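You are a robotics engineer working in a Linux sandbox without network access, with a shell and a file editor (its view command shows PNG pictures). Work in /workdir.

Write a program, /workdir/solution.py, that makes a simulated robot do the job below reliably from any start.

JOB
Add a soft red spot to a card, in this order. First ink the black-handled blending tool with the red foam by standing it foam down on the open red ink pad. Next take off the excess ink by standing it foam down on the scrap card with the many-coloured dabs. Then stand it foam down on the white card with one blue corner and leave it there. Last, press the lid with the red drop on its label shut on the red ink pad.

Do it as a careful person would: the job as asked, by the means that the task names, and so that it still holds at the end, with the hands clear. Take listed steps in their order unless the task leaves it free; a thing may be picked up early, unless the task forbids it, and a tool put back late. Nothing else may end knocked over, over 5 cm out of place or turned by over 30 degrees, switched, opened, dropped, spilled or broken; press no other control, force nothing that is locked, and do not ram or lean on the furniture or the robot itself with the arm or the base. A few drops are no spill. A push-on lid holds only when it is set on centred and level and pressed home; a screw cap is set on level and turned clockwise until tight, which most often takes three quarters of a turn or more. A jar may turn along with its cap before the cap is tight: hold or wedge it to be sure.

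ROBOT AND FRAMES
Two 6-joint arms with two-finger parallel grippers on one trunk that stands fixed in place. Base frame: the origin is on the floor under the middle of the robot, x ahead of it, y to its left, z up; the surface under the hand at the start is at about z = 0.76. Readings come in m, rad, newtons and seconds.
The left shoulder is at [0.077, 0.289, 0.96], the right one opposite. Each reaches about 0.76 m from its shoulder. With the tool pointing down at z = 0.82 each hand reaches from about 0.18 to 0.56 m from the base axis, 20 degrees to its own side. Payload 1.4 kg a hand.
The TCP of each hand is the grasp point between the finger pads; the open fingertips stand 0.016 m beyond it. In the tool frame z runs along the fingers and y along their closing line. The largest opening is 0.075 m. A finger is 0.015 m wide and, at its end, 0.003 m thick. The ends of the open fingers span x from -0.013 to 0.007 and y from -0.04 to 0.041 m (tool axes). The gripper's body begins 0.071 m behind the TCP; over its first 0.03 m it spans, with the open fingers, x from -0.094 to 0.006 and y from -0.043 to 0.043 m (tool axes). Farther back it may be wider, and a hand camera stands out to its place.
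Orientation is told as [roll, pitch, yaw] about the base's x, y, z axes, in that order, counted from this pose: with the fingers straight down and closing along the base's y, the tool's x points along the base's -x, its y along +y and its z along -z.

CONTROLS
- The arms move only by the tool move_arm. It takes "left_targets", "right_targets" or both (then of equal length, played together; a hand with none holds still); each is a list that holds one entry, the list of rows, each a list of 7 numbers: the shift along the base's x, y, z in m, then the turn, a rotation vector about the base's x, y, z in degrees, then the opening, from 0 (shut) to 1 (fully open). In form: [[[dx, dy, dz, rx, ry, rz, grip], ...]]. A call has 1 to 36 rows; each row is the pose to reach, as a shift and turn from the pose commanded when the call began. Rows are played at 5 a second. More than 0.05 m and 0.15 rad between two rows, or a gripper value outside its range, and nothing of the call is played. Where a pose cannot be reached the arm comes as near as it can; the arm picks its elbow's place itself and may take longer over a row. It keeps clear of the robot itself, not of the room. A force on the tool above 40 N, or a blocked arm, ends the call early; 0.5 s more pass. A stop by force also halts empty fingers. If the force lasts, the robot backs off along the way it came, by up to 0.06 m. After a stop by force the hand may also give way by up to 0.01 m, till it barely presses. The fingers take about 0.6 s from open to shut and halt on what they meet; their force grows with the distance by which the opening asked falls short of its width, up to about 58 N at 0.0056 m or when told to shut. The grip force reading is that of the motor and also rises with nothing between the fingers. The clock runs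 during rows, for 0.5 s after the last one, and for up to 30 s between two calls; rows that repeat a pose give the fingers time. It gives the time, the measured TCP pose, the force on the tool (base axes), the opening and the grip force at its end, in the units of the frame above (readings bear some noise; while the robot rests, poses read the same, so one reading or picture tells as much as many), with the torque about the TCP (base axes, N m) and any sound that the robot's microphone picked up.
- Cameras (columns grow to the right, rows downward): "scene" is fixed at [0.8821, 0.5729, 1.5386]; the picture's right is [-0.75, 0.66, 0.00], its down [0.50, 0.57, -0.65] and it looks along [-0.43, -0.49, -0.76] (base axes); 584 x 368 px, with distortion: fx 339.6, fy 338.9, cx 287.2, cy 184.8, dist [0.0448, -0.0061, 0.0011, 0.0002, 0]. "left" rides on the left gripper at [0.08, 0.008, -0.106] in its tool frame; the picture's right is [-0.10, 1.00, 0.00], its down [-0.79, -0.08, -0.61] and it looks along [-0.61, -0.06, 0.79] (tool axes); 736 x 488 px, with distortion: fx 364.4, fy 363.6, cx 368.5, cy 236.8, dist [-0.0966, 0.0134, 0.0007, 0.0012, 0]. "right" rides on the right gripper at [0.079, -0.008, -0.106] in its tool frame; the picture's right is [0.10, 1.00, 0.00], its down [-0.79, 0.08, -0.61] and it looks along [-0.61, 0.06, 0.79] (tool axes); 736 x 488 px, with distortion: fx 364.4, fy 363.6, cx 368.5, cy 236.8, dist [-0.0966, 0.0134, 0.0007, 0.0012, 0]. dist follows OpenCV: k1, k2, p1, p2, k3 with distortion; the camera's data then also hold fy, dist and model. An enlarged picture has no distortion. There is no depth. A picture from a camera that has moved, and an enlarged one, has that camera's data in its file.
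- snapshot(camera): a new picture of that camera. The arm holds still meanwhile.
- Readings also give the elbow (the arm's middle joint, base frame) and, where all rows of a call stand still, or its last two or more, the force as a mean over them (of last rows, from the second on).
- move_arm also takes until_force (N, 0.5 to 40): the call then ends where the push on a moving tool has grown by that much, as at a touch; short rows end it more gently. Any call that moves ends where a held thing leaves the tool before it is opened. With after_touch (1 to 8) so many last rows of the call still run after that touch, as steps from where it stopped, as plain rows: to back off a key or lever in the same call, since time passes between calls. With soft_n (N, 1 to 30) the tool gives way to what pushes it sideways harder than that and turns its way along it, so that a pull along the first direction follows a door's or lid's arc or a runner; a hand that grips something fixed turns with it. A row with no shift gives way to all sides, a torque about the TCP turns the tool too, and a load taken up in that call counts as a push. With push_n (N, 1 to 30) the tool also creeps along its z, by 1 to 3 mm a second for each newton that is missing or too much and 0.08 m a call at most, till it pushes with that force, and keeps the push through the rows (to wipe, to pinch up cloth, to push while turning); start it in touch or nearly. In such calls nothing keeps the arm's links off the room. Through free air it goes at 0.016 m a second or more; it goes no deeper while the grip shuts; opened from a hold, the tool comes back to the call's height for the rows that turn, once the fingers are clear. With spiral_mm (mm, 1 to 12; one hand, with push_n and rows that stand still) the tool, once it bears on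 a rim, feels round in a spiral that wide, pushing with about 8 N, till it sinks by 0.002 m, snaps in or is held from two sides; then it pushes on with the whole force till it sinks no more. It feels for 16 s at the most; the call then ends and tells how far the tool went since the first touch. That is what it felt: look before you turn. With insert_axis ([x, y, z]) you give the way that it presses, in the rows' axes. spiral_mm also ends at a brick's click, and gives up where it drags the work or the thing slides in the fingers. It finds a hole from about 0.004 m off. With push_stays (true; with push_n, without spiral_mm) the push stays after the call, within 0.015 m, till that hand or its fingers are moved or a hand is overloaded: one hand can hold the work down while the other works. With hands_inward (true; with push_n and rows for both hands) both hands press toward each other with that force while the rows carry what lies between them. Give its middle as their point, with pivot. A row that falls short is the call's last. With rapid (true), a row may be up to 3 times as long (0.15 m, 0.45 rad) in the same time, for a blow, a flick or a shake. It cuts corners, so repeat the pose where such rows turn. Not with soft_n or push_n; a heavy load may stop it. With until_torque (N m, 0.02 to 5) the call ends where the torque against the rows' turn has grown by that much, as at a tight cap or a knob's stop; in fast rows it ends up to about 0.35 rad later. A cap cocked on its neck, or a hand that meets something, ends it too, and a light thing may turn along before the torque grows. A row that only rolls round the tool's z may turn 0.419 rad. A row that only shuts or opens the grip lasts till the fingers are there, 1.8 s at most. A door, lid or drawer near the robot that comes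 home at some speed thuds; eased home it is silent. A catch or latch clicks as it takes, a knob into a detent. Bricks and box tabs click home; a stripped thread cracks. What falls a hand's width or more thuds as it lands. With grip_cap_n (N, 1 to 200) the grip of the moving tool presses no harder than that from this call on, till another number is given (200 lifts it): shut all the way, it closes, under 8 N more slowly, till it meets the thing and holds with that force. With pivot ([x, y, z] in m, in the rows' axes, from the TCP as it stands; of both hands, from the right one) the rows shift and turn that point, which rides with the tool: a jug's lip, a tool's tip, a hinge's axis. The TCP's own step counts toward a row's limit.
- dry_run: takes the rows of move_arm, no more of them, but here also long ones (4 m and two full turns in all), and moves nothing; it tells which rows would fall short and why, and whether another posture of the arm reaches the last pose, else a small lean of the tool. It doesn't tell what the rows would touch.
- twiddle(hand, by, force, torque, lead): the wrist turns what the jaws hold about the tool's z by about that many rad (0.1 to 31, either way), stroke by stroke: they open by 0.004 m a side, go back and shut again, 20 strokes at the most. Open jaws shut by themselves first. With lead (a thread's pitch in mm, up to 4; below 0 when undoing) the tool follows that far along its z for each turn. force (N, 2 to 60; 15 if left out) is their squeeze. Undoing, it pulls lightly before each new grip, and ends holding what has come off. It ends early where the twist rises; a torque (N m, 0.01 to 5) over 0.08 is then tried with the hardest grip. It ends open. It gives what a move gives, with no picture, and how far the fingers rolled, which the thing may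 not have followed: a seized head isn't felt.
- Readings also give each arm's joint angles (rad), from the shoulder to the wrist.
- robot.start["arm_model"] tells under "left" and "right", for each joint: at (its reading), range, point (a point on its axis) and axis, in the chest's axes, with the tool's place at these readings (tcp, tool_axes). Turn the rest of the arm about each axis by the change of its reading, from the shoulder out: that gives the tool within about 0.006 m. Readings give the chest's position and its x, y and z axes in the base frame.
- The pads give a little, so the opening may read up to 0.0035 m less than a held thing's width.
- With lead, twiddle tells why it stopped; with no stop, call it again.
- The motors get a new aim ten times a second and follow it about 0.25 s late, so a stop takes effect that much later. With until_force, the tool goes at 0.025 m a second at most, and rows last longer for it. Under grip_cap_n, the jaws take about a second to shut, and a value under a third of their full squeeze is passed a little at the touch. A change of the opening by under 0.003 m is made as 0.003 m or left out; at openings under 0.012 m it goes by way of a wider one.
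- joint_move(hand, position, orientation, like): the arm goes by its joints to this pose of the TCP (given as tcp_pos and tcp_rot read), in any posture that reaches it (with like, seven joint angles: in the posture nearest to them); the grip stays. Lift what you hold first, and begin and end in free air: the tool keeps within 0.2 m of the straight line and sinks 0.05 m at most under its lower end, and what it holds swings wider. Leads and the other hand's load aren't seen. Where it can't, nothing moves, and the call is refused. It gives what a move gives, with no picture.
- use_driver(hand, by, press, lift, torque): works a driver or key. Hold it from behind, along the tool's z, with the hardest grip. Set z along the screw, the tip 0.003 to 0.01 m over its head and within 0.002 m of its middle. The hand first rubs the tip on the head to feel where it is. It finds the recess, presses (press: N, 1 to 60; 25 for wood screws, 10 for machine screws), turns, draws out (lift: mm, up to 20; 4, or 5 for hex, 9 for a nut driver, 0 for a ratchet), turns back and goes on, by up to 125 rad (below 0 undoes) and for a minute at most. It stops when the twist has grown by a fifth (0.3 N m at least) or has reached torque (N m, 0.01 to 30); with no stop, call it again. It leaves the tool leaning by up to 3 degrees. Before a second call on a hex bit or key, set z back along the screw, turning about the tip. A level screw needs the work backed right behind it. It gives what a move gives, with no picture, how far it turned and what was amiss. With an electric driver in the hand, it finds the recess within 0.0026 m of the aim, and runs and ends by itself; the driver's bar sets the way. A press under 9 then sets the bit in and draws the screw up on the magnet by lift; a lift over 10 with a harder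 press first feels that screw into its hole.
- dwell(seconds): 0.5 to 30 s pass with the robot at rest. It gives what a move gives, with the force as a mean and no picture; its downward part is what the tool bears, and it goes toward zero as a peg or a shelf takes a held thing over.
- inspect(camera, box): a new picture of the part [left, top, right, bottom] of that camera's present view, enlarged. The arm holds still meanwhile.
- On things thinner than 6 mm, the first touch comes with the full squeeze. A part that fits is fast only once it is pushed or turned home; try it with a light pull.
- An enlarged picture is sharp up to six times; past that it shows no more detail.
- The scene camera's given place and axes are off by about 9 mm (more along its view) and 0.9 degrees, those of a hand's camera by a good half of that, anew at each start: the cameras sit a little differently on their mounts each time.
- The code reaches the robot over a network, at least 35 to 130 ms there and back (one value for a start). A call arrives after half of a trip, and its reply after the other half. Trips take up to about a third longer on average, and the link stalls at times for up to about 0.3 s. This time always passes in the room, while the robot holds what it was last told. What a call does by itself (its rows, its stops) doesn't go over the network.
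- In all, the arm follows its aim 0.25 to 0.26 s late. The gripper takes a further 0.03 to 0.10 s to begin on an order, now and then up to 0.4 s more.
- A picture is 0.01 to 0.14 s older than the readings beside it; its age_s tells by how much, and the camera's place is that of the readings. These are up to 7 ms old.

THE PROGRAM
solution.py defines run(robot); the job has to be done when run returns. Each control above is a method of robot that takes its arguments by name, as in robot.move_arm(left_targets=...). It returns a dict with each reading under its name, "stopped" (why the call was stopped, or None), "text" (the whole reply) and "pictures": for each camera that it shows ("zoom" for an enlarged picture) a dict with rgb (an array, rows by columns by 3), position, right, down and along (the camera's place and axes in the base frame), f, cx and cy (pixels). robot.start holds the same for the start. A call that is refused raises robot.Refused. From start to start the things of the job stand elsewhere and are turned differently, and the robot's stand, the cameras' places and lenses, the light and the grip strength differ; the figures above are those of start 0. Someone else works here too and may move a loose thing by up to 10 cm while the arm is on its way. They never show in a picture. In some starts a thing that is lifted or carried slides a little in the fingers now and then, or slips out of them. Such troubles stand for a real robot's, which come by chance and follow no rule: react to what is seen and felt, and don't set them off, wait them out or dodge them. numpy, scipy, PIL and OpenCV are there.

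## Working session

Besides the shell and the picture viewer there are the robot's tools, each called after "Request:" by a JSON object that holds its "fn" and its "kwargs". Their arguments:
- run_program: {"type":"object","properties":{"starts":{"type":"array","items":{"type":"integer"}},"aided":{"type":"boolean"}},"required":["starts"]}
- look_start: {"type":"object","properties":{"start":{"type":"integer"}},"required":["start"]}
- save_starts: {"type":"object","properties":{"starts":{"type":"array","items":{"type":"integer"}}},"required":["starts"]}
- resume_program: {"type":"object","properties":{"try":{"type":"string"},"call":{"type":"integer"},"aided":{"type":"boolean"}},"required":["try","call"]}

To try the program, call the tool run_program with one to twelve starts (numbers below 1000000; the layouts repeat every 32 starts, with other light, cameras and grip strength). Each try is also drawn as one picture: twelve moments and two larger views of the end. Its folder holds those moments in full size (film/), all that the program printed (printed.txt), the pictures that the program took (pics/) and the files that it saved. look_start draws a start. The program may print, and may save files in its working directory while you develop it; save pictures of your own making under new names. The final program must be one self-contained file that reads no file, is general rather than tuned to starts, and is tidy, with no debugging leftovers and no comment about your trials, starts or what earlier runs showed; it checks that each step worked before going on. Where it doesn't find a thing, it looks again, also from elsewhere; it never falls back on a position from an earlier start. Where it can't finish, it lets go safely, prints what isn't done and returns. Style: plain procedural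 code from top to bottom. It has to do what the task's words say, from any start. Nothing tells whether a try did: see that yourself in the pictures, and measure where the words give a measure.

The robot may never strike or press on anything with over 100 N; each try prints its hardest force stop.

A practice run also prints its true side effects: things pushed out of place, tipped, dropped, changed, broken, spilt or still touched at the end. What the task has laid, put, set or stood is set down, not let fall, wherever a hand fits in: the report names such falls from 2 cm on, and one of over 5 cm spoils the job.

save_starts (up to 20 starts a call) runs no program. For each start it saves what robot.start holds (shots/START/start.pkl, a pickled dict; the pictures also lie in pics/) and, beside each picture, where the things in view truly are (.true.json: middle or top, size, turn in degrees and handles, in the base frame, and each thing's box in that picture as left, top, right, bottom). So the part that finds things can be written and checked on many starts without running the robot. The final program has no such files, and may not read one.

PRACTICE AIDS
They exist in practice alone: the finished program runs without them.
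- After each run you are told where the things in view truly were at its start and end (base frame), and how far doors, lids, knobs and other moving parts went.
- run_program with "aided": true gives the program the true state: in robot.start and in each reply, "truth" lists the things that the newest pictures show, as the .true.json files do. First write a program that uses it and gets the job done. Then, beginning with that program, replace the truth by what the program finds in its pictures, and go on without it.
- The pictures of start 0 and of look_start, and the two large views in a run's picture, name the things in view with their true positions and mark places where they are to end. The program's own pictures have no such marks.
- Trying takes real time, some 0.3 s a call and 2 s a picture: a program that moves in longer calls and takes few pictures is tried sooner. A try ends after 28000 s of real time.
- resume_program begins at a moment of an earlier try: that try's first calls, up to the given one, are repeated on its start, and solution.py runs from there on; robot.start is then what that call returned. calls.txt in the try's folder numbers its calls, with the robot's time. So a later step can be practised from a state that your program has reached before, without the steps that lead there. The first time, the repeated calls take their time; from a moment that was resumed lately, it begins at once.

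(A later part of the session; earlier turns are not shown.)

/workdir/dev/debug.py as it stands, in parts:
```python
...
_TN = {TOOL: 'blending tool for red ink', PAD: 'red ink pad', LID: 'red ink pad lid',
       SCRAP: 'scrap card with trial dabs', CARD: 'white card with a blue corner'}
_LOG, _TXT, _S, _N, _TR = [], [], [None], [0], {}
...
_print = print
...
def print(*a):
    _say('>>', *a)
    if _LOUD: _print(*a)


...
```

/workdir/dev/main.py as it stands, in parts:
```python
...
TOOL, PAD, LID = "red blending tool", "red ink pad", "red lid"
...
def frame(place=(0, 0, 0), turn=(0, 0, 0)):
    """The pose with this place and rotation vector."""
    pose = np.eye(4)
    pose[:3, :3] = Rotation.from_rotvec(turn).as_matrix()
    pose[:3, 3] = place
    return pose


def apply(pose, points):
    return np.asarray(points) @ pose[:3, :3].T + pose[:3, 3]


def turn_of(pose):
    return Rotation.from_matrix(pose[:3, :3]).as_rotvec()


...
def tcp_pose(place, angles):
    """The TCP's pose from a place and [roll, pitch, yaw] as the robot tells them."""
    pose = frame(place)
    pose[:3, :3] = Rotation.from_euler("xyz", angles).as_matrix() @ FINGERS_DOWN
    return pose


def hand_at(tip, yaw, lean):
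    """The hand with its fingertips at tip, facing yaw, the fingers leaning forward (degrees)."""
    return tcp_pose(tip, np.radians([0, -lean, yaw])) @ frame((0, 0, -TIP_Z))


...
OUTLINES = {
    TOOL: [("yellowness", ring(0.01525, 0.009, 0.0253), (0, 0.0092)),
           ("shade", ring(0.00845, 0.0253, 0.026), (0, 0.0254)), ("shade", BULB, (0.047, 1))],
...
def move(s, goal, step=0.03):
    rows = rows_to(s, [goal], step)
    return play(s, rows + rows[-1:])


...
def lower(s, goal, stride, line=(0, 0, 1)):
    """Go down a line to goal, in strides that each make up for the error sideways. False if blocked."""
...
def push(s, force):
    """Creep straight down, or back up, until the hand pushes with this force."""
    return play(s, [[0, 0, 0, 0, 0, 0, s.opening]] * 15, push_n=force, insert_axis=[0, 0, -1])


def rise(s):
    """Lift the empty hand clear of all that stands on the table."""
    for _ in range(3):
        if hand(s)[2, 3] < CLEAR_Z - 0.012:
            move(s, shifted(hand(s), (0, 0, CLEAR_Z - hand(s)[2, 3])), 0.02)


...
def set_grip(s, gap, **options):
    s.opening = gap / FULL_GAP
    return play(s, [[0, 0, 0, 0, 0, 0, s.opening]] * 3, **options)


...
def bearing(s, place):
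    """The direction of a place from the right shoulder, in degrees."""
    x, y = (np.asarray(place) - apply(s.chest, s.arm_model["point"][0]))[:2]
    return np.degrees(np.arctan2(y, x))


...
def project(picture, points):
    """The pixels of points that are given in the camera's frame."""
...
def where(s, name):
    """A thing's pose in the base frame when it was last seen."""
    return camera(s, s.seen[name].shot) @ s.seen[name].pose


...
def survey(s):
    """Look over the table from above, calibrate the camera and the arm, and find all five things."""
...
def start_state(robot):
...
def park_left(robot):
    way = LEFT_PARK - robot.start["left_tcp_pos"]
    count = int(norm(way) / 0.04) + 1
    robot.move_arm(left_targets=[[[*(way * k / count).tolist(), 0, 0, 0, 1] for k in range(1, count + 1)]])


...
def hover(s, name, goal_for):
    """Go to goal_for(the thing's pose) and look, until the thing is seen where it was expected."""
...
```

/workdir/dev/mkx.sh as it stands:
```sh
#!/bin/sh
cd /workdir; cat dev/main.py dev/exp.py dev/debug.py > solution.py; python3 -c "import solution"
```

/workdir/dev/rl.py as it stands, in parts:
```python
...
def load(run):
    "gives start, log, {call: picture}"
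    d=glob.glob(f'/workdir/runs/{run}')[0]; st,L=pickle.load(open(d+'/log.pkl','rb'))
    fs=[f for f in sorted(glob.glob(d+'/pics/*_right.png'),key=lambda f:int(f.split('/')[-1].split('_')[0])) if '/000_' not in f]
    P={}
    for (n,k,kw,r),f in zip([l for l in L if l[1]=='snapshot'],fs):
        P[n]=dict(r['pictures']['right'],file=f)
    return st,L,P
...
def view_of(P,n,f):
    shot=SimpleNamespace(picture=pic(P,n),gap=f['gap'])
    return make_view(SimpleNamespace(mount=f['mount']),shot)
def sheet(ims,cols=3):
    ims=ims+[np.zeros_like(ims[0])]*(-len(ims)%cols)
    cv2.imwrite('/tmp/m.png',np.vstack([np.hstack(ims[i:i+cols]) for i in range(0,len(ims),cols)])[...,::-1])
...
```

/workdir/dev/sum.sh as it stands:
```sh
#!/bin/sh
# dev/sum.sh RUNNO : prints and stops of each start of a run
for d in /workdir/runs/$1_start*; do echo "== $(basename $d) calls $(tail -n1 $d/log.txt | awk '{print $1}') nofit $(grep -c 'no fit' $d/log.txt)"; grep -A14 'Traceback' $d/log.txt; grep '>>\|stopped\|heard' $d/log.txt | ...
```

Request:
{"fn": "run_program", "kwargs": {"starts": [1,2,3,4,6,9], "aided": true}}

```text
start 1: the program ran to its end; ended at 264 s after 222 calls; force stops 0; side effects: none; picture: runs/021_start1/film.png
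truly, at the start (base frame, m): blending tool for red ink middle [0.362, -0.324, 0.802], turned 88.0 degrees; red ink pad middle [0.33, -0.138, 0.768], turned 171.0 degrees; scrap card with trial dabs middle [0.45, -0.41, 0.761], its own corners [[0.373, -0.366, 0.76], [0.388, -0.473, 0.76], [0.527, -0.454, 0.76], [0.512, -0.347, 0.76]], 100% lying open; white card with a blue corner middle [0.539, -0.174, 0.761], its own corners [[0.469, -0.119, 0.76], [0.469, -0.227, 0.76], [0.609, -0.228, 0.76], [0.609, -0.12, 0.76]], 100% lying open; red ink pad lid middle [0.37, -0.01, 0.767], turned -90.0 degrees; ink roller middle [0.517, -0.62, 0.767], turned -90.0 degrees; red foam pad middle [0.362, -0.324, 0.763], turned 88.0 degrees; rubber roller middle [0.584, -0.62, 0.776], turned to 1.8 degrees (shut 0.0, open 360.0); craft heat tool middle [0.546, -0.735, 0.785], turned -90.0 degrees; blue ink pad middle [0.545, -0.042, 0.768], turned -59.0 degrees; cream card middle [0.52, 0.315, 0.761], its own corners [[0.452, 0.371, 0.76], [0.448, 0.263, 0.76], [0.588, 0.258, 0.76], [0.592, 0.366, 0.76]], 100% lying open; blue ink pad lid middle [0.634, 0.001, 0.767], turned -64.0 degrees; blending tool for blue ink middle [0.553, -0.256, 0.773], turned -84.0 degrees; embosser lever middle [0.517, -0.94, 0.875], turned to -0.0 degrees (shut 0.0, open 33.0)
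truly, at the end (base frame, m): blending tool for red ink middle [0.543, -0.169, 0.803], turned 109.0 degrees; red ink pad middle [0.333, -0.13, 0.768], turned 168.0 degrees; scrap card with trial dabs middle [0.451, -0.41, 0.761], its own corners [[0.374, -0.367, 0.76], [0.39, -0.474, 0.76], [0.528, -0.453, 0.76], [0.512, -0.346, 0.76]], 100% lying open; white card with a blue corner middle [0.54, -0.173, 0.76], its own corners [[0.471, -0.119, 0.76], [0.47, -0.227, 0.76], [0.61, -0.228, 0.76], [0.61, -0.12, 0.76]], 100% lying open; red ink pad lid middle [0.333, -0.13, 0.772], turned 169.0 degrees; blending tool for blue ink middle [0.553, -0.256, 0.773], turned -84.0 degrees; red foam pad middle [0.543, -0.169, 0.764], turned 109.0 degrees; blue foam pad middle [0.591, -0.251, 0.779], turned -84.0 degrees; cream card middle [0.52, 0.315, 0.761], its own corners [[0.452, 0.371, 0.76], [0.448, 0.263, 0.76], [0.588, 0.258, 0.76], [0.592, 0.366, 0.76]], 100% lying open; stamping platform lid middle [0.528, 0.53, 0.773], turned to -0.5 degrees (shut 0.0, open 171.0); stamping platform middle [0.531, 0.53, 0.769], turned -90.0 degrees; blue ink pad middle [0.545, -0.042, 0.768], turned -59.0 degrees; blue ink pad lid middle [0.634, 0.001, 0.767], turned -64.0 degrees; teal ink pad lid middle [0.75, -0.19, 0.772], turned -87.0 degrees; black ink pad lid middle [0.754, -0.315, 0.772], turned -106.0 degrees; teal ink pad middle [0.75, -0.19, 0.768], turned -87.0 degrees
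truly, parts that move: rubber roller turns from 0 (shut) to 360 (open) degrees: 1.8 at the start, 1.8 to 1.8 on the way, 1.8 at the end; embosser lever turns from 0 (shut) to 33 (open) degrees: -0 at the start, -0 to -0 on the way, -0 at the end; stamping platform lid turns from 0 (shut) to 171 (open) degrees: -0.5 at the start, -0.5 to -0.5 on the way, -0.5 at the end

start 2: the program ran to its end; ended at 235 s after 209 calls; force stops 0; side effects: none; picture: runs/021_start2/film.png
truly, at the start (base frame, m): blending tool for red ink middle [0.353, -0.305, 0.802], turned -23.0 degrees; red ink pad middle [0.419, -0.183, 0.768], turned 76.0 degrees; scrap card with trial dabs middle [0.5, -0.46, 0.761], its own corners [[0.423, -0.416, 0.76], [0.438, -0.523, 0.76], [0.577, -0.504, 0.76], [0.562, -0.397, 0.76]], 100% lying open; white card with a blue corner middle [0.589, -0.224, 0.761], its own corners [[0.519, -0.169, 0.76], [0.519, -0.277, 0.76], [0.659, -0.278, 0.76], [0.659, -0.17, 0.76]], 100% lying open; red foam pad middle [0.353, -0.305, 0.763], turned -23.0 degrees; red ink pad lid middle [0.42, -0.06, 0.767], turned -90.0 degrees; blue ink pad middle [0.595, -0.092, 0.768], turned -59.0 degrees; blending tool for blue ink middle [0.603, -0.306, 0.773], turned -84.0 degrees; blue foam pad middle [0.641, -0.301, 0.779], turned -84.0 degrees; blue ink pad lid middle [0.684, -0.049, 0.767], turned -64.0 degrees; cream card middle [0.57, 0.265, 0.761], its own corners [[0.502, 0.321, 0.76], [0.498, 0.213, 0.76], [0.638, 0.208, 0.76], [0.642, 0.316, 0.76]], 100% lying open
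truly, at the end (base frame, m): blending tool for red ink middle [0.592, -0.223, 0.803], turned -15.0 degrees; red ink pad middle [0.425, -0.188, 0.768], turned 75.0 degrees; scrap card with trial dabs middle [0.499, -0.46, 0.761], its own corners [[0.423, -0.416, 0.76], [0.438, -0.523, 0.76], [0.576, -0.504, 0.76], [0.561, -0.397, 0.76]], 100% lying open; white card with a blue corner middle [0.592, -0.223, 0.76], its own corners [[0.523, -0.169, 0.76], [0.522, -0.276, 0.76], [0.661, -0.278, 0.76], [0.663, -0.17, 0.76]], 100% lying open; red ink pad lid middle [0.425, -0.188, 0.772], turned -105.0 degrees; red foam pad middle [0.592, -0.222, 0.764], turned -15.0 degrees; blending tool for blue ink middle [0.603, -0.306, 0.773], turned -84.0 degrees; blue foam pad middle [0.641, -0.301, 0.779], turned -84.0 degrees; blue ink pad middle [0.595, -0.092, 0.768], turned -59.0 degrees; stamping platform lid middle [0.578, 0.48, 0.773], turned to -0.5 degrees (shut 0.0, open 171.0); stamping platform middle [0.581, 0.48, 0.769], turned -90.0 degrees; cream card middle [0.57, 0.265, 0.761], its own corners [[0.502, 0.321, 0.76], [0.498, 0.213, 0.76], [0.638, 0.208, 0.76], [0.642, 0.316, 0.76]], 100% lying open; blue ink pad lid middle [0.684, -0.049, 0.767], turned -64.0 degrees
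truly, parts that move: stamping platform lid turns from 0 (shut) to 171 (open) degrees: -0.5 at the start, -0.5 to -0.5 on the way, -0.5 at the end; rubber roller turns from 0 (shut) to 360 (open) degrees: 1.8 at the start, 1.8 to 1.8 on the way, 1.8 at the end; heat tool switch turns from -12 (shut) to 12 (open) degrees: -12 at the start, -12 to -12 on the way, -12 at the end

start 3: the program ran to its end; ended at 260 s after 216 calls; force stops 0; side effects: none; picture: runs/021_start3/film.png
truly, at the start (base frame, m): blending tool for red ink middle [0.4, -0.319, 0.802], turned 118.0 degrees; red ink pad middle [0.446, -0.186, 0.768], turned 162.0 degrees; scrap card with trial dabs middle [0.5, -0.46, 0.761], its own corners [[0.423, -0.416, 0.76], [0.438, -0.523, 0.76], [0.577, -0.504, 0.76], [0.562, -0.397, 0.76]], 100% lying open; white card with a blue corner middle [0.589, -0.224, 0.761], its own corners [[0.519, -0.169, 0.76], [0.519, -0.277, 0.76], [0.659, -0.278, 0.76], [0.659, -0.17, 0.76]], 100% lying open; red foam pad middle [0.4, -0.319, 0.763], turned 118.0 degrees; red ink pad lid middle [0.42, -0.06, 0.767], turned -90.0 degrees; blending tool for blue ink middle [0.603, -0.306, 0.773], turned -84.0 degrees; blue ink pad middle [0.595, -0.092, 0.768], turned -59.0 degrees; blue foam pad middle [0.641, -0.301, 0.779], turned -84.0 degrees; blue ink pad lid middle [0.684, -0.049, 0.767], turned -64.0 degrees; cream card middle [0.57, 0.265, 0.761], its own corners [[0.502, 0.321, 0.76], [0.498, 0.213, 0.76], [0.638, 0.208, 0.76], [0.642, 0.316, 0.76]], 100% lying open
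truly, at the end (base frame, m): blending tool for red ink middle [0.596, -0.222, 0.803], turned 130.0 degrees; red ink pad middle [0.449, -0.186, 0.768], turned 165.0 degrees; scrap card with trial dabs middle [0.502, -0.461, 0.761], its own corners [[0.425, -0.417, 0.76], [0.44, -0.524, 0.76], [0.578, -0.505, 0.76], [0.564, -0.398, 0.76]], 100% lying open; white card with a blue corner middle [0.589, -0.224, 0.76], its own corners [[0.52, -0.169, 0.76], [0.519, -0.277, 0.76], [0.659, -0.278, 0.76], [0.659, -0.17, 0.76]], 100% lying open; red ink pad lid middle [0.449, -0.186, 0.772], turned 165.0 degrees; red foam pad middle [0.596, -0.222, 0.764], turned 129.0 degrees; blending tool for blue ink middle [0.603, -0.306, 0.773], turned -84.0 degrees; blue foam pad middle [0.641, -0.301, 0.779], turned -84.0 degrees; blue ink pad middle [0.595, -0.092, 0.768], turned -59.0 degrees; stamping platform lid middle [0.578, 0.48, 0.773], turned to -0.5 degrees (shut 0.0, open 171.0); stamping platform middle [0.581, 0.48, 0.769], turned -90.0 degrees; cream card middle [0.57, 0.265, 0.761], its own corners [[0.502, 0.321, 0.76], [0.498, 0.213, 0.76], [0.638, 0.208, 0.76], [0.642, 0.316, 0.76]], 100% lying open; blue ink pad lid middle [0.684, -0.049, 0.767], turned -64.0 degrees
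truly, parts that move: stamping platform lid turns from 0 (shut) to 171 (open) degrees: -0.5 at the start, -0.5 to -0.5 on the way, -0.5 at the end; rubber roller turns from 0 (shut) to 360 (open) degrees: 1.8 at the start, 1.8 to 1.8 on the way, 1.8 at the end; heat tool switch turns from -12 (shut) to 12 (open) degrees: -12 at the start, -12 to -12 on the way, -12 at the end

start 4: the program ran to its end; ended at 221 s after 196 calls; force stops 0; side effects: none; picture: runs/021_start4/film.png
truly, at the start (base frame, m): blending tool for red ink middle [0.492, -0.389, 0.802], turned 33.0 degrees; red ink pad middle [0.317, -0.213, 0.768], turned 64.0 degrees; scrap card with trial dabs middle [0.5, -0.46, 0.761], its own corners [[0.423, -0.416, 0.76], [0.438, -0.523, 0.76], [0.577, -0.504, 0.76], [0.562, -0.397, 0.76]], 100% lying open; white card with a blue corner middle [0.589, -0.224, 0.761], its own corners [[0.519, -0.169, 0.76], [0.519, -0.277, 0.76], [0.659, -0.278, 0.76], [0.659, -0.17, 0.76]], 100% lying open; red ink pad lid middle [0.42, -0.06, 0.767], turned -90.0 degrees; red foam pad middle [0.492, -0.389, 0.763], turned 33.0 degrees; blending tool for blue ink middle [0.603, -0.306, 0.773], turned -84.0 degrees; blue ink pad middle [0.595, -0.092, 0.768], turned -59.0 degrees; cream card middle [0.57, 0.265, 0.761], its own corners [[0.502, 0.321, 0.76], [0.498, 0.213, 0.76], [0.638, 0.208, 0.76], [0.642, 0.316, 0.76]], 100% lying open; blue foam pad middle [0.641, -0.301, 0.779], turned -84.0 degrees; blue ink pad lid middle [0.684, -0.049, 0.767], turned -64.0 degrees; white gift tag blank middle [0.735, 0.13, 0.761], its own corners [[0.696, 0.161, 0.76], [0.69, 0.107, 0.76], [0.774, 0.099, 0.76], [0.78, 0.152, 0.76]], 100%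 lying open
truly, at the end (base frame, m): blending tool for red ink middle [0.592, -0.222, 0.803], turned 50.0 degrees; red ink pad middle [0.325, -0.21, 0.768], turned 66.0 degrees; scrap card with trial dabs middle [0.5, -0.46, 0.761], its own corners [[0.424, -0.415, 0.76], [0.437, -0.522, 0.76], [0.576, -0.505, 0.76], [0.562, -0.397, 0.76]], 100% lying open; white card with a blue corner middle [0.589, -0.224, 0.76], its own corners [[0.519, -0.169, 0.76], [0.519, -0.277, 0.76], [0.659, -0.278, 0.76], [0.659, -0.17, 0.76]], 100% lying open; red ink pad lid middle [0.325, -0.21, 0.772], turned -115.0 degrees; red foam pad middle [0.592, -0.222, 0.764], turned 50.0 degrees; blending tool for blue ink middle [0.603, -0.306, 0.773], turned -84.0 degrees; blue foam pad middle [0.641, -0.301, 0.779], turned -84.0 degrees; blue ink pad middle [0.595, -0.092, 0.768], turned -59.0 degrees; stamping platform lid middle [0.578, 0.48, 0.773], turned to -0.5 degrees (shut 0.0, open 171.0); stamping platform middle [0.581, 0.48, 0.769], turned -90.0 degrees; cream card middle [0.57, 0.265, 0.761], its own corners [[0.502, 0.321, 0.76], [0.498, 0.213, 0.76], [0.638, 0.208, 0.76], [0.642, 0.316, 0.76]], 100% lying open; blue ink pad lid middle [0.684, -0.049, 0.767], turned -64.0 degrees
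truly, parts that move: stamping platform lid turns from 0 (shut) to 171 (open) degrees: -0.5 at the start, -0.5 to -0.5 on the way, -0.5 at the end; rubber roller turns from 0 (shut) to 360 (open) degrees: 1.8 at the start, 1.8 to 1.8 on the way, 1.8 at the end; heat tool switch turns from -12 (shut) to 12 (open) degrees: -12 at the start, -12 to -12 on the way, -12 at the end

start 6: the program ran to its end; ended at 250 s after 217 calls; force stops 0; side effects: none; picture: runs/021_start6/film.png
truly, at the start (base frame, m): blending tool for red ink middle [0.438, -0.363, 0.802], turned 10.0 degrees; red ink pad middle [0.386, -0.246, 0.768], turned -98.0 degrees; scrap card with trial dabs middle [0.5, -0.46, 0.761], its own corners [[0.423, -0.416, 0.76], [0.438, -0.523, 0.76], [0.577, -0.504, 0.76], [0.562, -0.397, 0.76]], 100% lying open; white card with a blue corner middle [0.589, -0.223, 0.761], its own corners [[0.52, -0.169, 0.76], [0.519, -0.277, 0.76], [0.659, -0.278, 0.76], [0.659, -0.17, 0.76]], 100% lying open; red ink pad lid middle [0.42, -0.06, 0.767], turned -90.0 degrees; red foam pad middle [0.438, -0.363, 0.763], turned 10.0 degrees; blue ink pad middle [0.595, -0.092, 0.768], turned -59.0 degrees; ink roller middle [0.567, -0.67, 0.767], turned -90.0 degrees; cream card middle [0.57, 0.265, 0.761], its own corners [[0.502, 0.321, 0.76], [0.498, 0.213, 0.76], [0.638, 0.209, 0.76], [0.642, 0.317, 0.76]], 100% lying open
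truly, at the end (base frame, m): blending tool for red ink middle [0.592, -0.222, 0.803], turned 29.0 degrees; red ink pad middle [0.399, -0.239, 0.768], turned -96.0 degrees; scrap card with trial dabs middle [0.498, -0.46, 0.761], its own corners [[0.422, -0.416, 0.76], [0.436, -0.523, 0.76], [0.575, -0.504, 0.76], [0.561, -0.397, 0.76]], 100% lying open; white card with a blue corner middle [0.59, -0.223, 0.76], its own corners [[0.52, -0.169, 0.76], [0.52, -0.277, 0.76], [0.66, -0.277, 0.76], [0.66, -0.169, 0.76]], 100% lying open; red ink pad lid middle [0.399, -0.239, 0.772], turned -97.0 degrees; red foam pad middle [0.591, -0.222, 0.764], turned 29.0 degrees; blending tool for blue ink middle [0.603, -0.306, 0.773], turned -84.0 degrees; blue foam pad middle [0.642, -0.301, 0.779], turned -84.0 degrees; blue ink pad middle [0.595, -0.092, 0.768], turned -59.0 degrees; stamping platform lid middle [0.578, 0.48, 0.773], turned to -0.5 degrees (shut 0.0, open 171.0); stamping platform middle [0.581, 0.48, 0.769], turned -90.0 degrees; cream card middle [0.57, 0.265, 0.761], its own corners [[0.502, 0.321, 0.76], [0.498, 0.213, 0.76], [0.638, 0.209, 0.76], [0.642, 0.317, 0.76]], 100% lying open; blue ink pad lid middle [0.684, -0.049, 0.767], turned -64.0 degrees
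truly, parts that move: stamping platform lid turns from 0 (shut) to 171 (open) degrees: -0.5 at the start, -0.5 to -0.5 on the way, -0.5 at the end; rubber roller turns from 0 (shut) to 360 (open) degrees: 1.8 at the start, 1.8 to 1.8 on the way, 1.8 at the end; heat tool switch turns from -12 (shut) to 12 (open) degrees: -12 at the start, -12 to -12 on the way, -12 at the end

start 9: the program ran to its end; ended at 254 s after 220 calls; force stops 0; side effects: none; picture: runs/021_start9/film.png
truly, at the start (base frame, m): blending tool for red ink middle [0.46, -0.312, 0.802], turned 5.0 degrees; red ink pad middle [0.323, -0.13, 0.768], turned 108.0 degrees; scrap card with trial dabs middle [0.45, -0.41, 0.761], its own corners [[0.373, -0.366, 0.76], [0.388, -0.473, 0.76], [0.527, -0.454, 0.76], [0.512, -0.347, 0.76]], 100% lying open; white card with a blue corner middle [0.539, -0.174, 0.761], its own corners [[0.469, -0.119, 0.76], [0.469, -0.227, 0.76], [0.609, -0.228, 0.76], [0.609, -0.12, 0.76]], 100% lying open; red foam pad middle [0.46, -0.312, 0.763], turned 5.0 degrees; red ink pad lid middle [0.37, -0.01, 0.767], turned -90.0 degrees; blending tool for blue ink middle [0.553, -0.256, 0.773], turned -84.0 degrees; blue foam pad middle [0.591, -0.251, 0.779], turned -84.0 degrees; blue ink pad middle [0.545, -0.042, 0.768], turned -59.0 degrees; cream card middle [0.52, 0.315, 0.761], its own corners [[0.452, 0.371, 0.76], [0.448, 0.263, 0.76], [0.588, 0.258, 0.76], [0.592, 0.366, 0.76]], 100% lying open; blue ink pad lid middle [0.634, 0.001, 0.767], turned -64.0 degrees; teal ink pad lid middle [0.75, -0.19, 0.772], turned -87.0 degrees; black ink pad lid middle [0.754, -0.315, 0.772], turned -106.0 degrees; teal ink pad middle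 [0.75, -0.19, 0.768], turned -87.0 degrees; black ink pad middle [0.754, -0.315, 0.768], turned -106.0 degrees; white gift tag blank middle [0.685, 0.18, 0.761], its own corners [[0.646, 0.211, 0.76], [0.64, 0.157, 0.76], [0.724, 0.149, 0.76], [0.73, 0.202, 0.76]], 100% lying open
truly, at the end (base frame, m): blending tool for red ink middle [0.539, -0.173, 0.803], turned 23.0 degrees; red ink pad middle [0.321, -0.137, 0.768], turned 101.0 degrees; scrap card with trial dabs middle [0.449, -0.411, 0.761], its own corners [[0.372, -0.367, 0.76], [0.387, -0.474, 0.76], [0.526, -0.454, 0.76], [0.51, -0.347, 0.76]], 100% lying open; white card with a blue corner middle [0.538, -0.174, 0.76], its own corners [[0.47, -0.118, 0.76], [0.466, -0.226, 0.76], [0.606, -0.23, 0.76], [0.609, -0.122, 0.76]], 100% lying open; red ink pad lid middle [0.321, -0.137, 0.772], turned -77.0 degrees; blending tool for blue ink middle [0.553, -0.256, 0.773], turned -84.0 degrees; red foam pad middle [0.538, -0.172, 0.764], turned 23.0 degrees; blue foam pad middle [0.591, -0.251, 0.779], turned -84.0 degrees; cream card middle [0.52, 0.315, 0.761], its own corners [[0.452, 0.371, 0.76], [0.448, 0.263, 0.76], [0.588, 0.258, 0.76], [0.592, 0.366, 0.76]], 100% lying open; stamping platform lid middle [0.528, 0.53, 0.773], turned to -0.5 degrees (shut 0.0, open 171.0); blue ink pad middle [0.545, -0.042, 0.768], turned -59.0 degrees; stamping platform middle [0.531, 0.53, 0.769], turned -90.0 degrees; blue ink pad lid middle [0.634, 0.001, 0.767], turned -64.0 degrees; teal ink pad lid middle [0.75, -0.19, 0.772], turned -87.0 degrees; teal ink pad middle [0.75, -0.19, 0.768], turned -87.0 degrees; black ink pad lid middle [0.754, -0.315, 0.772], turned -106.0 degrees
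truly, parts that move: stamping platform lid turns from 0 (shut) to 171 (open) degrees: -0.5 at the start, -0.5 to -0.5 on the way, -0.5 at the end; rubber roller turns from 0 (shut) to 360 (open) degrees: 1.8 at the start, 1.8 to 1.8 on the way, 1.8 at the end; heat tool switch turns from -12 (shut) to 12 (open) degrees: -12 at the start, -12 to -12 on the way, -12 at the end
```

```bash
cd /workdir && export OMP_NUM_THREADS=1 && sh dev/sum.sh 021 | grep -v 'heard=snap\|Done\|stopped in' | cut -c1-110; for d in runs/021_*; do grep -A6 'slipped' $d/log.txt | grep 'red lid  ' | sed 's/   */ /g' | cut -c1-150; done
```

```text
== 021_start1 calls 222 nofit 20
 9 >> INJECT move red blending tool [-91.9 27.5 0. ]
 9 >> INJECT move red ink pad [-58.4 12.6 0. ]
 82 >> INJECT move white card [-46.6 24.1 0. ]
118 >> INJECT move red ink pad [ 84.3 -37.2 0. ]
138 >> INJECT drop red lid
139 >> Trying again: the red lid slipped out of the fingers.
162 >> INJECT drop red lid
163 >> Trying again: the red lid slipped out of the fingers.
== 021_start2 calls 209 nofit 9
 9 >> INJECT move red ink pad [-36.9 63. 0. ]
 37 >> INJECT move scrap card [ 50. -82.7 0. ]
127 >> INJECT drop red lid
128 >> Trying again: the red lid slipped out of the fingers.
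151 >> INJECT drop red lid
152 >> Trying again: the red lid slipped out of the fingers.
== 021_start3 calls 216 nofit 16
 9 >> INJECT move red blending tool [-64.5 37.6 0. ]
 9 >> INJECT move red ink pad [ 1.4 76.7 0. ]
 14 >> Trying again: the red blending tool is gone.
 47 >> INJECT move scrap card [-24.9 45.8 0. ]
 80 >> INJECT move red blending tool [-67.1 44.1 0. ]
135 >> INJECT drop red lid
136 >> Trying again: the red lid slipped out of the fingers.
159 >> INJECT drop red lid
160 >> Trying again: the red lid slipped out of the fingers.
== 021_start4 calls 196 nofit 10
 39 >> INJECT move red blending tool [59. 37.5 0. ]
 43 >> Trying again: the red blending tool is gone.
139 >> INJECT drop red lid
140 >> Trying again: the red lid slipped out of the fingers.
== 021_start6 calls 217 nofit 8
 9 >> INJECT move red blending tool [-46.2 42.2 0. ]
 41 >> INJECT move red blending tool [-26.8 44.4 0. ]
 41 >> INJECT move scrap card [-44.2 -60.7 0. ]
110 >> INJECT move red lid [ 1.4 -50.4 0. ]
134 >> INJECT drop red lid
135 >> Trying again: the red lid slipped out of the fingers.
159 >> INJECT drop red lid
160 >> Trying again: the red lid slipped out of the fingers.
== 021_start9 calls 220 nofit 20
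 9 >> INJECT move red blending tool [ 38.8 -33.3 0. ]
 9 >> INJECT move red ink pad [-50.4 -21.4 0. ]
 51 >> INJECT move scrap card [ 28.2 -71.3 0. ]
 81 >> INJECT move red blending tool [-67.1 61.5 0. ]
 81 >> INJECT move white card [-58.3 20.6 0. ]
119 >> INJECT move red ink pad [-18.5 -72.6 0. ]
137 >> INJECT drop red lid
138 >> Trying again: the red lid slipped out of the fingers.
162 >> INJECT drop red lid
163 >> Trying again: the red lid slipped out of the fingers.
142 red lid [ 425.5 -117.8 1.3] yaw 171.4 tilt 3.4 shown 1.00 match 0.93 | true [ 425. -121. 10.] y170.0 t3
166 red lid [ 417.1 -153. 1.1] yaw 170.5 tilt 3.8 shown 1.00 match 0.85 | true [ 416. -156. 10.] y169.0 t3
131 red lid [ 366.5 -112.4 2. ] yaw -97.9 tilt 3.6 shown 1.00 match 0.88 | true [ 365. -116. 9.] y-98.0 t4
155 red lid [ 343.6 -158. 0.9] yaw -101.5 tilt 2.5 shown 1.00 match 0.98 | true [ 342. -160. 7.] y-102.0 t0
139 red lid [ 462.8 -109.1 -0.2] yaw 154.9 tilt 1.1 shown 1.00 match 1.00 | true [ 460. -110. 7.] y155.0 t0
163 red lid [ 445.9 -156.1 8.4] yaw 175.6 tilt 12.7 shown 1.00 match 0.96 | true [ 442. -156. 17.] y176.0 t14
143 red lid [ 390.7 -239.8 -1.6] yaw -114.6 tilt 0.4 shown 1.00 match 1.00 | true [ 391. -244. 7.] y-115.0 t0
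138 red lid [ 309.7 -224.5 -1.2] yaw -99.6 tilt 0.7 shown 0.99 match 0.98 | true [ 311. -230. 7.] y-100.0 t0
163 red lid [ 339.4 -266.1 6.6] yaw -97.6 tilt 11.7 shown 0.88 match 0.95 | true [ 339. -273. 16.] y-98.0 t13
141 red lid [ 409.4 -108. -0.5] yaw -73.3 tilt 0.5 shown 0.92 match 0.90 | true [ 415. -118. 7.] y-74.0 t0
```

```bash
cd /workdir && export OMP_NUM_THREADS=1 && cat > dev/exp.py <<'E'

def run(robot):
    s = start_state(robot)
    park_left(robot)
    survey(s)
    def tell(tag):
        robot.snapshot(camera="right")
        t = _TR[_TN[TOOL]]
        _print(tag, "gap %.1f F %.1f" % (s.gap * 1000, s.reply["right_grip_force"]), "z", t["centre"][2], "tilt", t.get("tilt"))
    for cap in (4, 2, 1):
        set_grip(s, 0.04)
        def grip(pose, up=0, lean=0):
            return hand_at(pose[:3, 3] + (0, 0, 0.0625 + up), bearing(s, pose[:3, 3]), lean)
        hover(s, TOOL, lambda pose: grip(pose, 0.05))
        pose = where(s, TOOL)
        lower(s, grip(pose), 0.01)
        set_grip(s, 0, grip_cap_n=cap)
        tell("cap %d gripped" % cap)
        move(s, grip(pose, 0.02), 0.01)
        tell(" lifted")
        for lean in (20, 40):
            move(s, grip(pose, 0.03, lean), 0.01)
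            tell(" lean %d" % lean)
        move(s, grip(pose, 0.02), 0.01)
        tell(" back")
        lower(s, grip(pose, 0.002), 0.01)
        push(s, 1)
        set_grip(s, 0.04)
        tell(" let go")
        rise(s)
        s.handled.add(TOOL)
E
sh dev/mkx.sh
```

```text
(no output)
```

Request:
{"fn": "run_program", "kwargs": {"starts": [3], "aided": true}}

```text
start 3: the program ran to its end; ended at 109 s after 89 calls; force stops 0; side effects: none; picture: runs/022_start3/film.png
truly, at the start (base frame, m): blending tool for red ink middle [0.4, -0.319, 0.802], turned 118.0 degrees; red ink pad middle [0.446, -0.186, 0.768], turned 162.0 degrees; scrap card with trial dabs middle [0.5, -0.46, 0.761], its own corners [[0.423, -0.416, 0.76], [0.438, -0.523, 0.76], [0.577, -0.504, 0.76], [0.562, -0.397, 0.76]], 100% lying open; white card with a blue corner middle [0.589, -0.224, 0.761], its own corners [[0.519, -0.169, 0.76], [0.519, -0.277, 0.76], [0.659, -0.278, 0.76], [0.659, -0.17, 0.76]], 100% lying open; red foam pad middle [0.4, -0.319, 0.763], turned 118.0 degrees; red ink pad lid middle [0.42, -0.06, 0.767], turned -90.0 degrees; blending tool for blue ink middle [0.603, -0.306, 0.773], turned -84.0 degrees; blue ink pad middle [0.595, -0.092, 0.768], turned -59.0 degrees; blue foam pad middle [0.641, -0.301, 0.779], turned -84.0 degrees; blue ink pad lid middle [0.684, -0.049, 0.767], turned -64.0 degrees; cream card middle [0.57, 0.265, 0.761], its own corners [[0.502, 0.321, 0.76], [0.498, 0.213, 0.76], [0.638, 0.208, 0.76], [0.642, 0.316, 0.76]], 100% lying open
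truly, at the end (base frame, m): blending tool for red ink middle [0.402, -0.32, 0.802], turned 118.0 degrees; red ink pad middle [0.446, -0.186, 0.768], turned 162.0 degrees; scrap card with trial dabs middle [0.5, -0.46, 0.761], its own corners [[0.423, -0.416, 0.76], [0.438, -0.523, 0.76], [0.577, -0.504, 0.76], [0.562, -0.397, 0.76]], 100% lying open; white card with a blue corner middle [0.589, -0.224, 0.761], its own corners [[0.519, -0.169, 0.76], [0.519, -0.277, 0.76], [0.659, -0.278, 0.76], [0.659, -0.17, 0.76]], 100% lying open; red foam pad middle [0.402, -0.32, 0.763], turned 118.0 degrees; blending tool for blue ink middle [0.603, -0.306, 0.773], turned -84.0 degrees; blue foam pad middle [0.641, -0.301, 0.779], turned -84.0 degrees; red ink pad lid middle [0.42, -0.06, 0.767], turned -90.0 degrees; blue ink pad middle [0.595, -0.092, 0.768], turned -59.0 degrees; stamping platform lid middle [0.578, 0.48, 0.773], turned to -0.5 degrees (shut 0.0, open 171.0); stamping platform middle [0.581, 0.48, 0.769], turned -90.0 degrees; cream card middle [0.57, 0.265, 0.761], its own corners [[0.502, 0.321, 0.76], [0.498, 0.213, 0.76], [0.638, 0.208, 0.76], [0.642, 0.316, 0.76]], 100% lying open; ink roller middle [0.567, -0.67, 0.767], turned -90.0 degrees; blue ink pad lid middle [0.684, -0.049, 0.767], turned -64.0 degrees; black ink pad lid middle [0.804, -0.365, 0.772], turned -106.0 degrees; teal ink pad lid middle [0.8, -0.24, 0.772], turned -87.0 degrees
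truly, parts that move: stamping platform lid turns from 0 (shut) to 171 (open) degrees: -0.5 at the start, -0.5 to -0.5 on the way, -0.5 at the end
cap 4 gripped gap 16.7 F 5.0 z 0.802 tilt 0
 lifted gap 16.7 F 5.4 z 0.811 tilt 2
 lean 20 gap 16.7 F 5.8 z 0.84 tilt 20
 lean 40 gap 16.7 F 6.1 z 0.837 tilt 40
 back gap 16.7 F 5.6 z 0.826 tilt 1
 let go gap 39.9 F 0.0 z 0.802 tilt 0
cap 2 gripped gap 16.7 F 5.3 z 0.802 tilt 0
 lifted gap 16.7 F 5.9 z 0.812 tilt 1
 lean 20 gap 16.7 F 5.2 z 0.839 tilt 20
 lean 40 gap 16.7 F 5.5 z 0.838 tilt 40
 back gap 16.7 F 5.6 z 0.826 tilt 1
 let go gap 39.9 F 0.1 z 0.802 tilt 0
cap 1 gripped gap 16.7 F 5.6 z 0.802 tilt 0
 lifted gap 16.7 F 4.8 z 0.818 tilt 1
 lean 20 gap 16.7 F 5.1 z 0.84 tilt 21
 lean 40 gap 16.7 F 5.0 z 0.841 tilt 40
 back gap 16.7 F 5.3 z 0.828 tilt 2
 let go gap 39.9 F 0.0 z 0.802 tilt 0
```

```bash
cd /workdir && export OMP_NUM_THREADS=1 && python3 - <<'E'
import pickle,numpy as np
np.set_printoptions(precision=3,suppress=True)
st,L=pickle.load(open('runs/022_start3/log.pkl','rb'))
m=st['arm_model']['right']
for k in m: print(k,np.array(m[k]).tolist())
E
cat > /tmp/ik.py <<'E'
import sys,pickle; sys.path.insert(0,'/workdir/dev')
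from main import *
st,L=pickle.load(open('/workdir/runs/022_start3/log.pkl','rb'))
m=st['arm_model']['right']; chest=frame(st['chest position'])
act=[i for i,a in enumerate(m['axis']) if any(a)]
T0=tcp_pose(st['right_tcp_pos'],st['right_tcp_rot']); q0=np.array(st['right_joint angles'])
def chain(q):
    c=chest.copy()
    for p,a,at,x in zip(m['point'],m['axis'],m['at'],q):
        if any(a): c=c@frame(p,np.multiply(a,x-at))@frame(np.negative(p))
    return c
H=inv(chain(q0))@T0
R=np.array(m['range'])[act]
def ik(T):
    def f(x):
        q=q0.copy(); q[act]=x; P=chain(q)@H
        return np.r_[P[:3,3]-T[:3,3],0.2*turn_of(P@inv(T))]
    best=None
    for roll in (0,2,-2):
        x=np.clip(q0[act],R[:,0]+.06,R[:,1]-.06); x[-1]=np.clip(roll,R[-1,0]+.06,R[-1,1]-.06)
        r=least_squares(f,x,bounds=(R[:,0]+.05,R[:,1]-.05),max_nfev=30)
        if norm(r.fun)<0.002: return r.x
    return None
if __name__=='__main__':
    for lean,z in ((-30,0.004),(40,0.004),(65,0.07),(-55,0.07)):
        print('lean',lean,' yaw -180..150')
        for r in (0.22,0.28,0.34,0.40,0.46,0.52):
            print(r,''.join('#' if ik(hand_at((0.077+r,-0.289,0.76+z),yaw,lean)) is not None else '.' for yaw in range(-180,180,30)))
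E
python3 /tmp/ik.py
```

```text
at [0.20612, 0.36722, 0.0, 1.57219, 1.20079, 1.56347, 0.20665]
range [[-2.58309, 3.01942], [-1.53589, 2.05949], [0.0, 0.0], [0.03491, 3.05433], [-1.53589, 1.53589], [0.03491, 3.10669], [-2.05949, 2.05949]]
point [[0.06, -0.3, -0.0409], [0.0796, -0.2959, 0.0], [0.0796, -0.2959, 0.0], [0.1723, -0.2765, 0.2464], [0.4172, -0.2253, 0.2141], [0.456, -0.2172, 0.1402], [0.4173, -0.225, 0.1048]]
axis [[0.0, 0.0, 1.0], [-0.2046, 0.9788, 0.0], [0.0, 0.0, 0.0], [-0.2046, 0.9788, 0.0], [-0.2046, 0.9788, 0.0], [-0.9788, -0.2046, -0.0014], [-0.0001, 0.0075, -1.0]]
slides [False, False, False, False, False, False, False]
tcp [0.3733, -0.224, -0.0262]
tool_axes [[-1.0, 0.0005, 0.0001], [0.0005, 1.0, 0.0075], [-0.0001, 0.0075, -1.0]]
lean -30  yaw -180..150
0.22 ..#########.
0.28 ..#########.
0.34 ..####..###.
0.4 ..###....##.
0.46 ..##.....##.
0.52 ..#.......#.
lean 40  yaw -180..150
0.22 ....##.###..
0.28 ...#######..
0.34 ...#######..
0.4 ...#######..
0.46 ...#######..
0.52 ....#####...
lean 65  yaw -180..150
0.22 ....#...#...
0.28 ....##.##...
0.34 ....#####...
0.4 ....#####...
0.46 ....#####...
0.52 ....#####...
lean -55  yaw -180..150
0.22 ..###...###.
0.28 ..##.....##.
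0.34 ..##.....##.
0.4 ..##.....##.
0.46 ..#.......#.
0.52 ..#.......#.
```

```bash
cd /workdir && export OMP_NUM_THREADS=1 && cat > dev/fal.py <<'E'
"crops of the fallen tool in run 019, with layers"
import sys; sys.path.insert(0,'/workdir/dev')
from rl import *
TRUE={1:(.408,-.185),2:(.433,-.376),3:(.399,-.237),4:(.346,-.345)}
def views(k):
    st,L,P=load(f'019_start{k}')
    ns=sorted(P)[-9:]; out=[]
    for n in ns:
        fs=[f for m,kk,nm,f in L if kk=='fit' and m==n]
        if fs: out.append((n,fs[0],view_of(P,n,fs[0])))
    return out
if __name__=='__main__':
    ims=[]
    for k in TRUE:
        c=0
        for n,f,v in views(k):
            p=apply(inv(f['camera']),(*TRUE[k],0.773)); u=project(v.picture,p)
            if not(50<u[0]<686 and 40<u[1]<440) or c>1: continue
            c+=1; z=p[2]/0.2*1.1
            A=np.array([[z,0,96-z*u[0]],[0,z,96-z*u[1]]])
            w=lambda im:cv2.warpAffine(im,A,(192,192),flags=cv2.INTER_CUBIC)
            g=lambda l,a,b:np.repeat(w(np.clip((l-a)/(b-a)*255,0,255).astype(np.uint8))[...,None],3,2)
            ims+=[w(v.picture['rgb']),g(v.layers['yellowness'],0,200),g(v.layers['redness'],0,150),
                  w((np.dstack([v.layers['red'],v.layers['wood'],v.layers['dark']])*255).astype(np.uint8))]
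    sheet(ims,8)
E
python3 dev/fal.py
```

```text
(no output)
```

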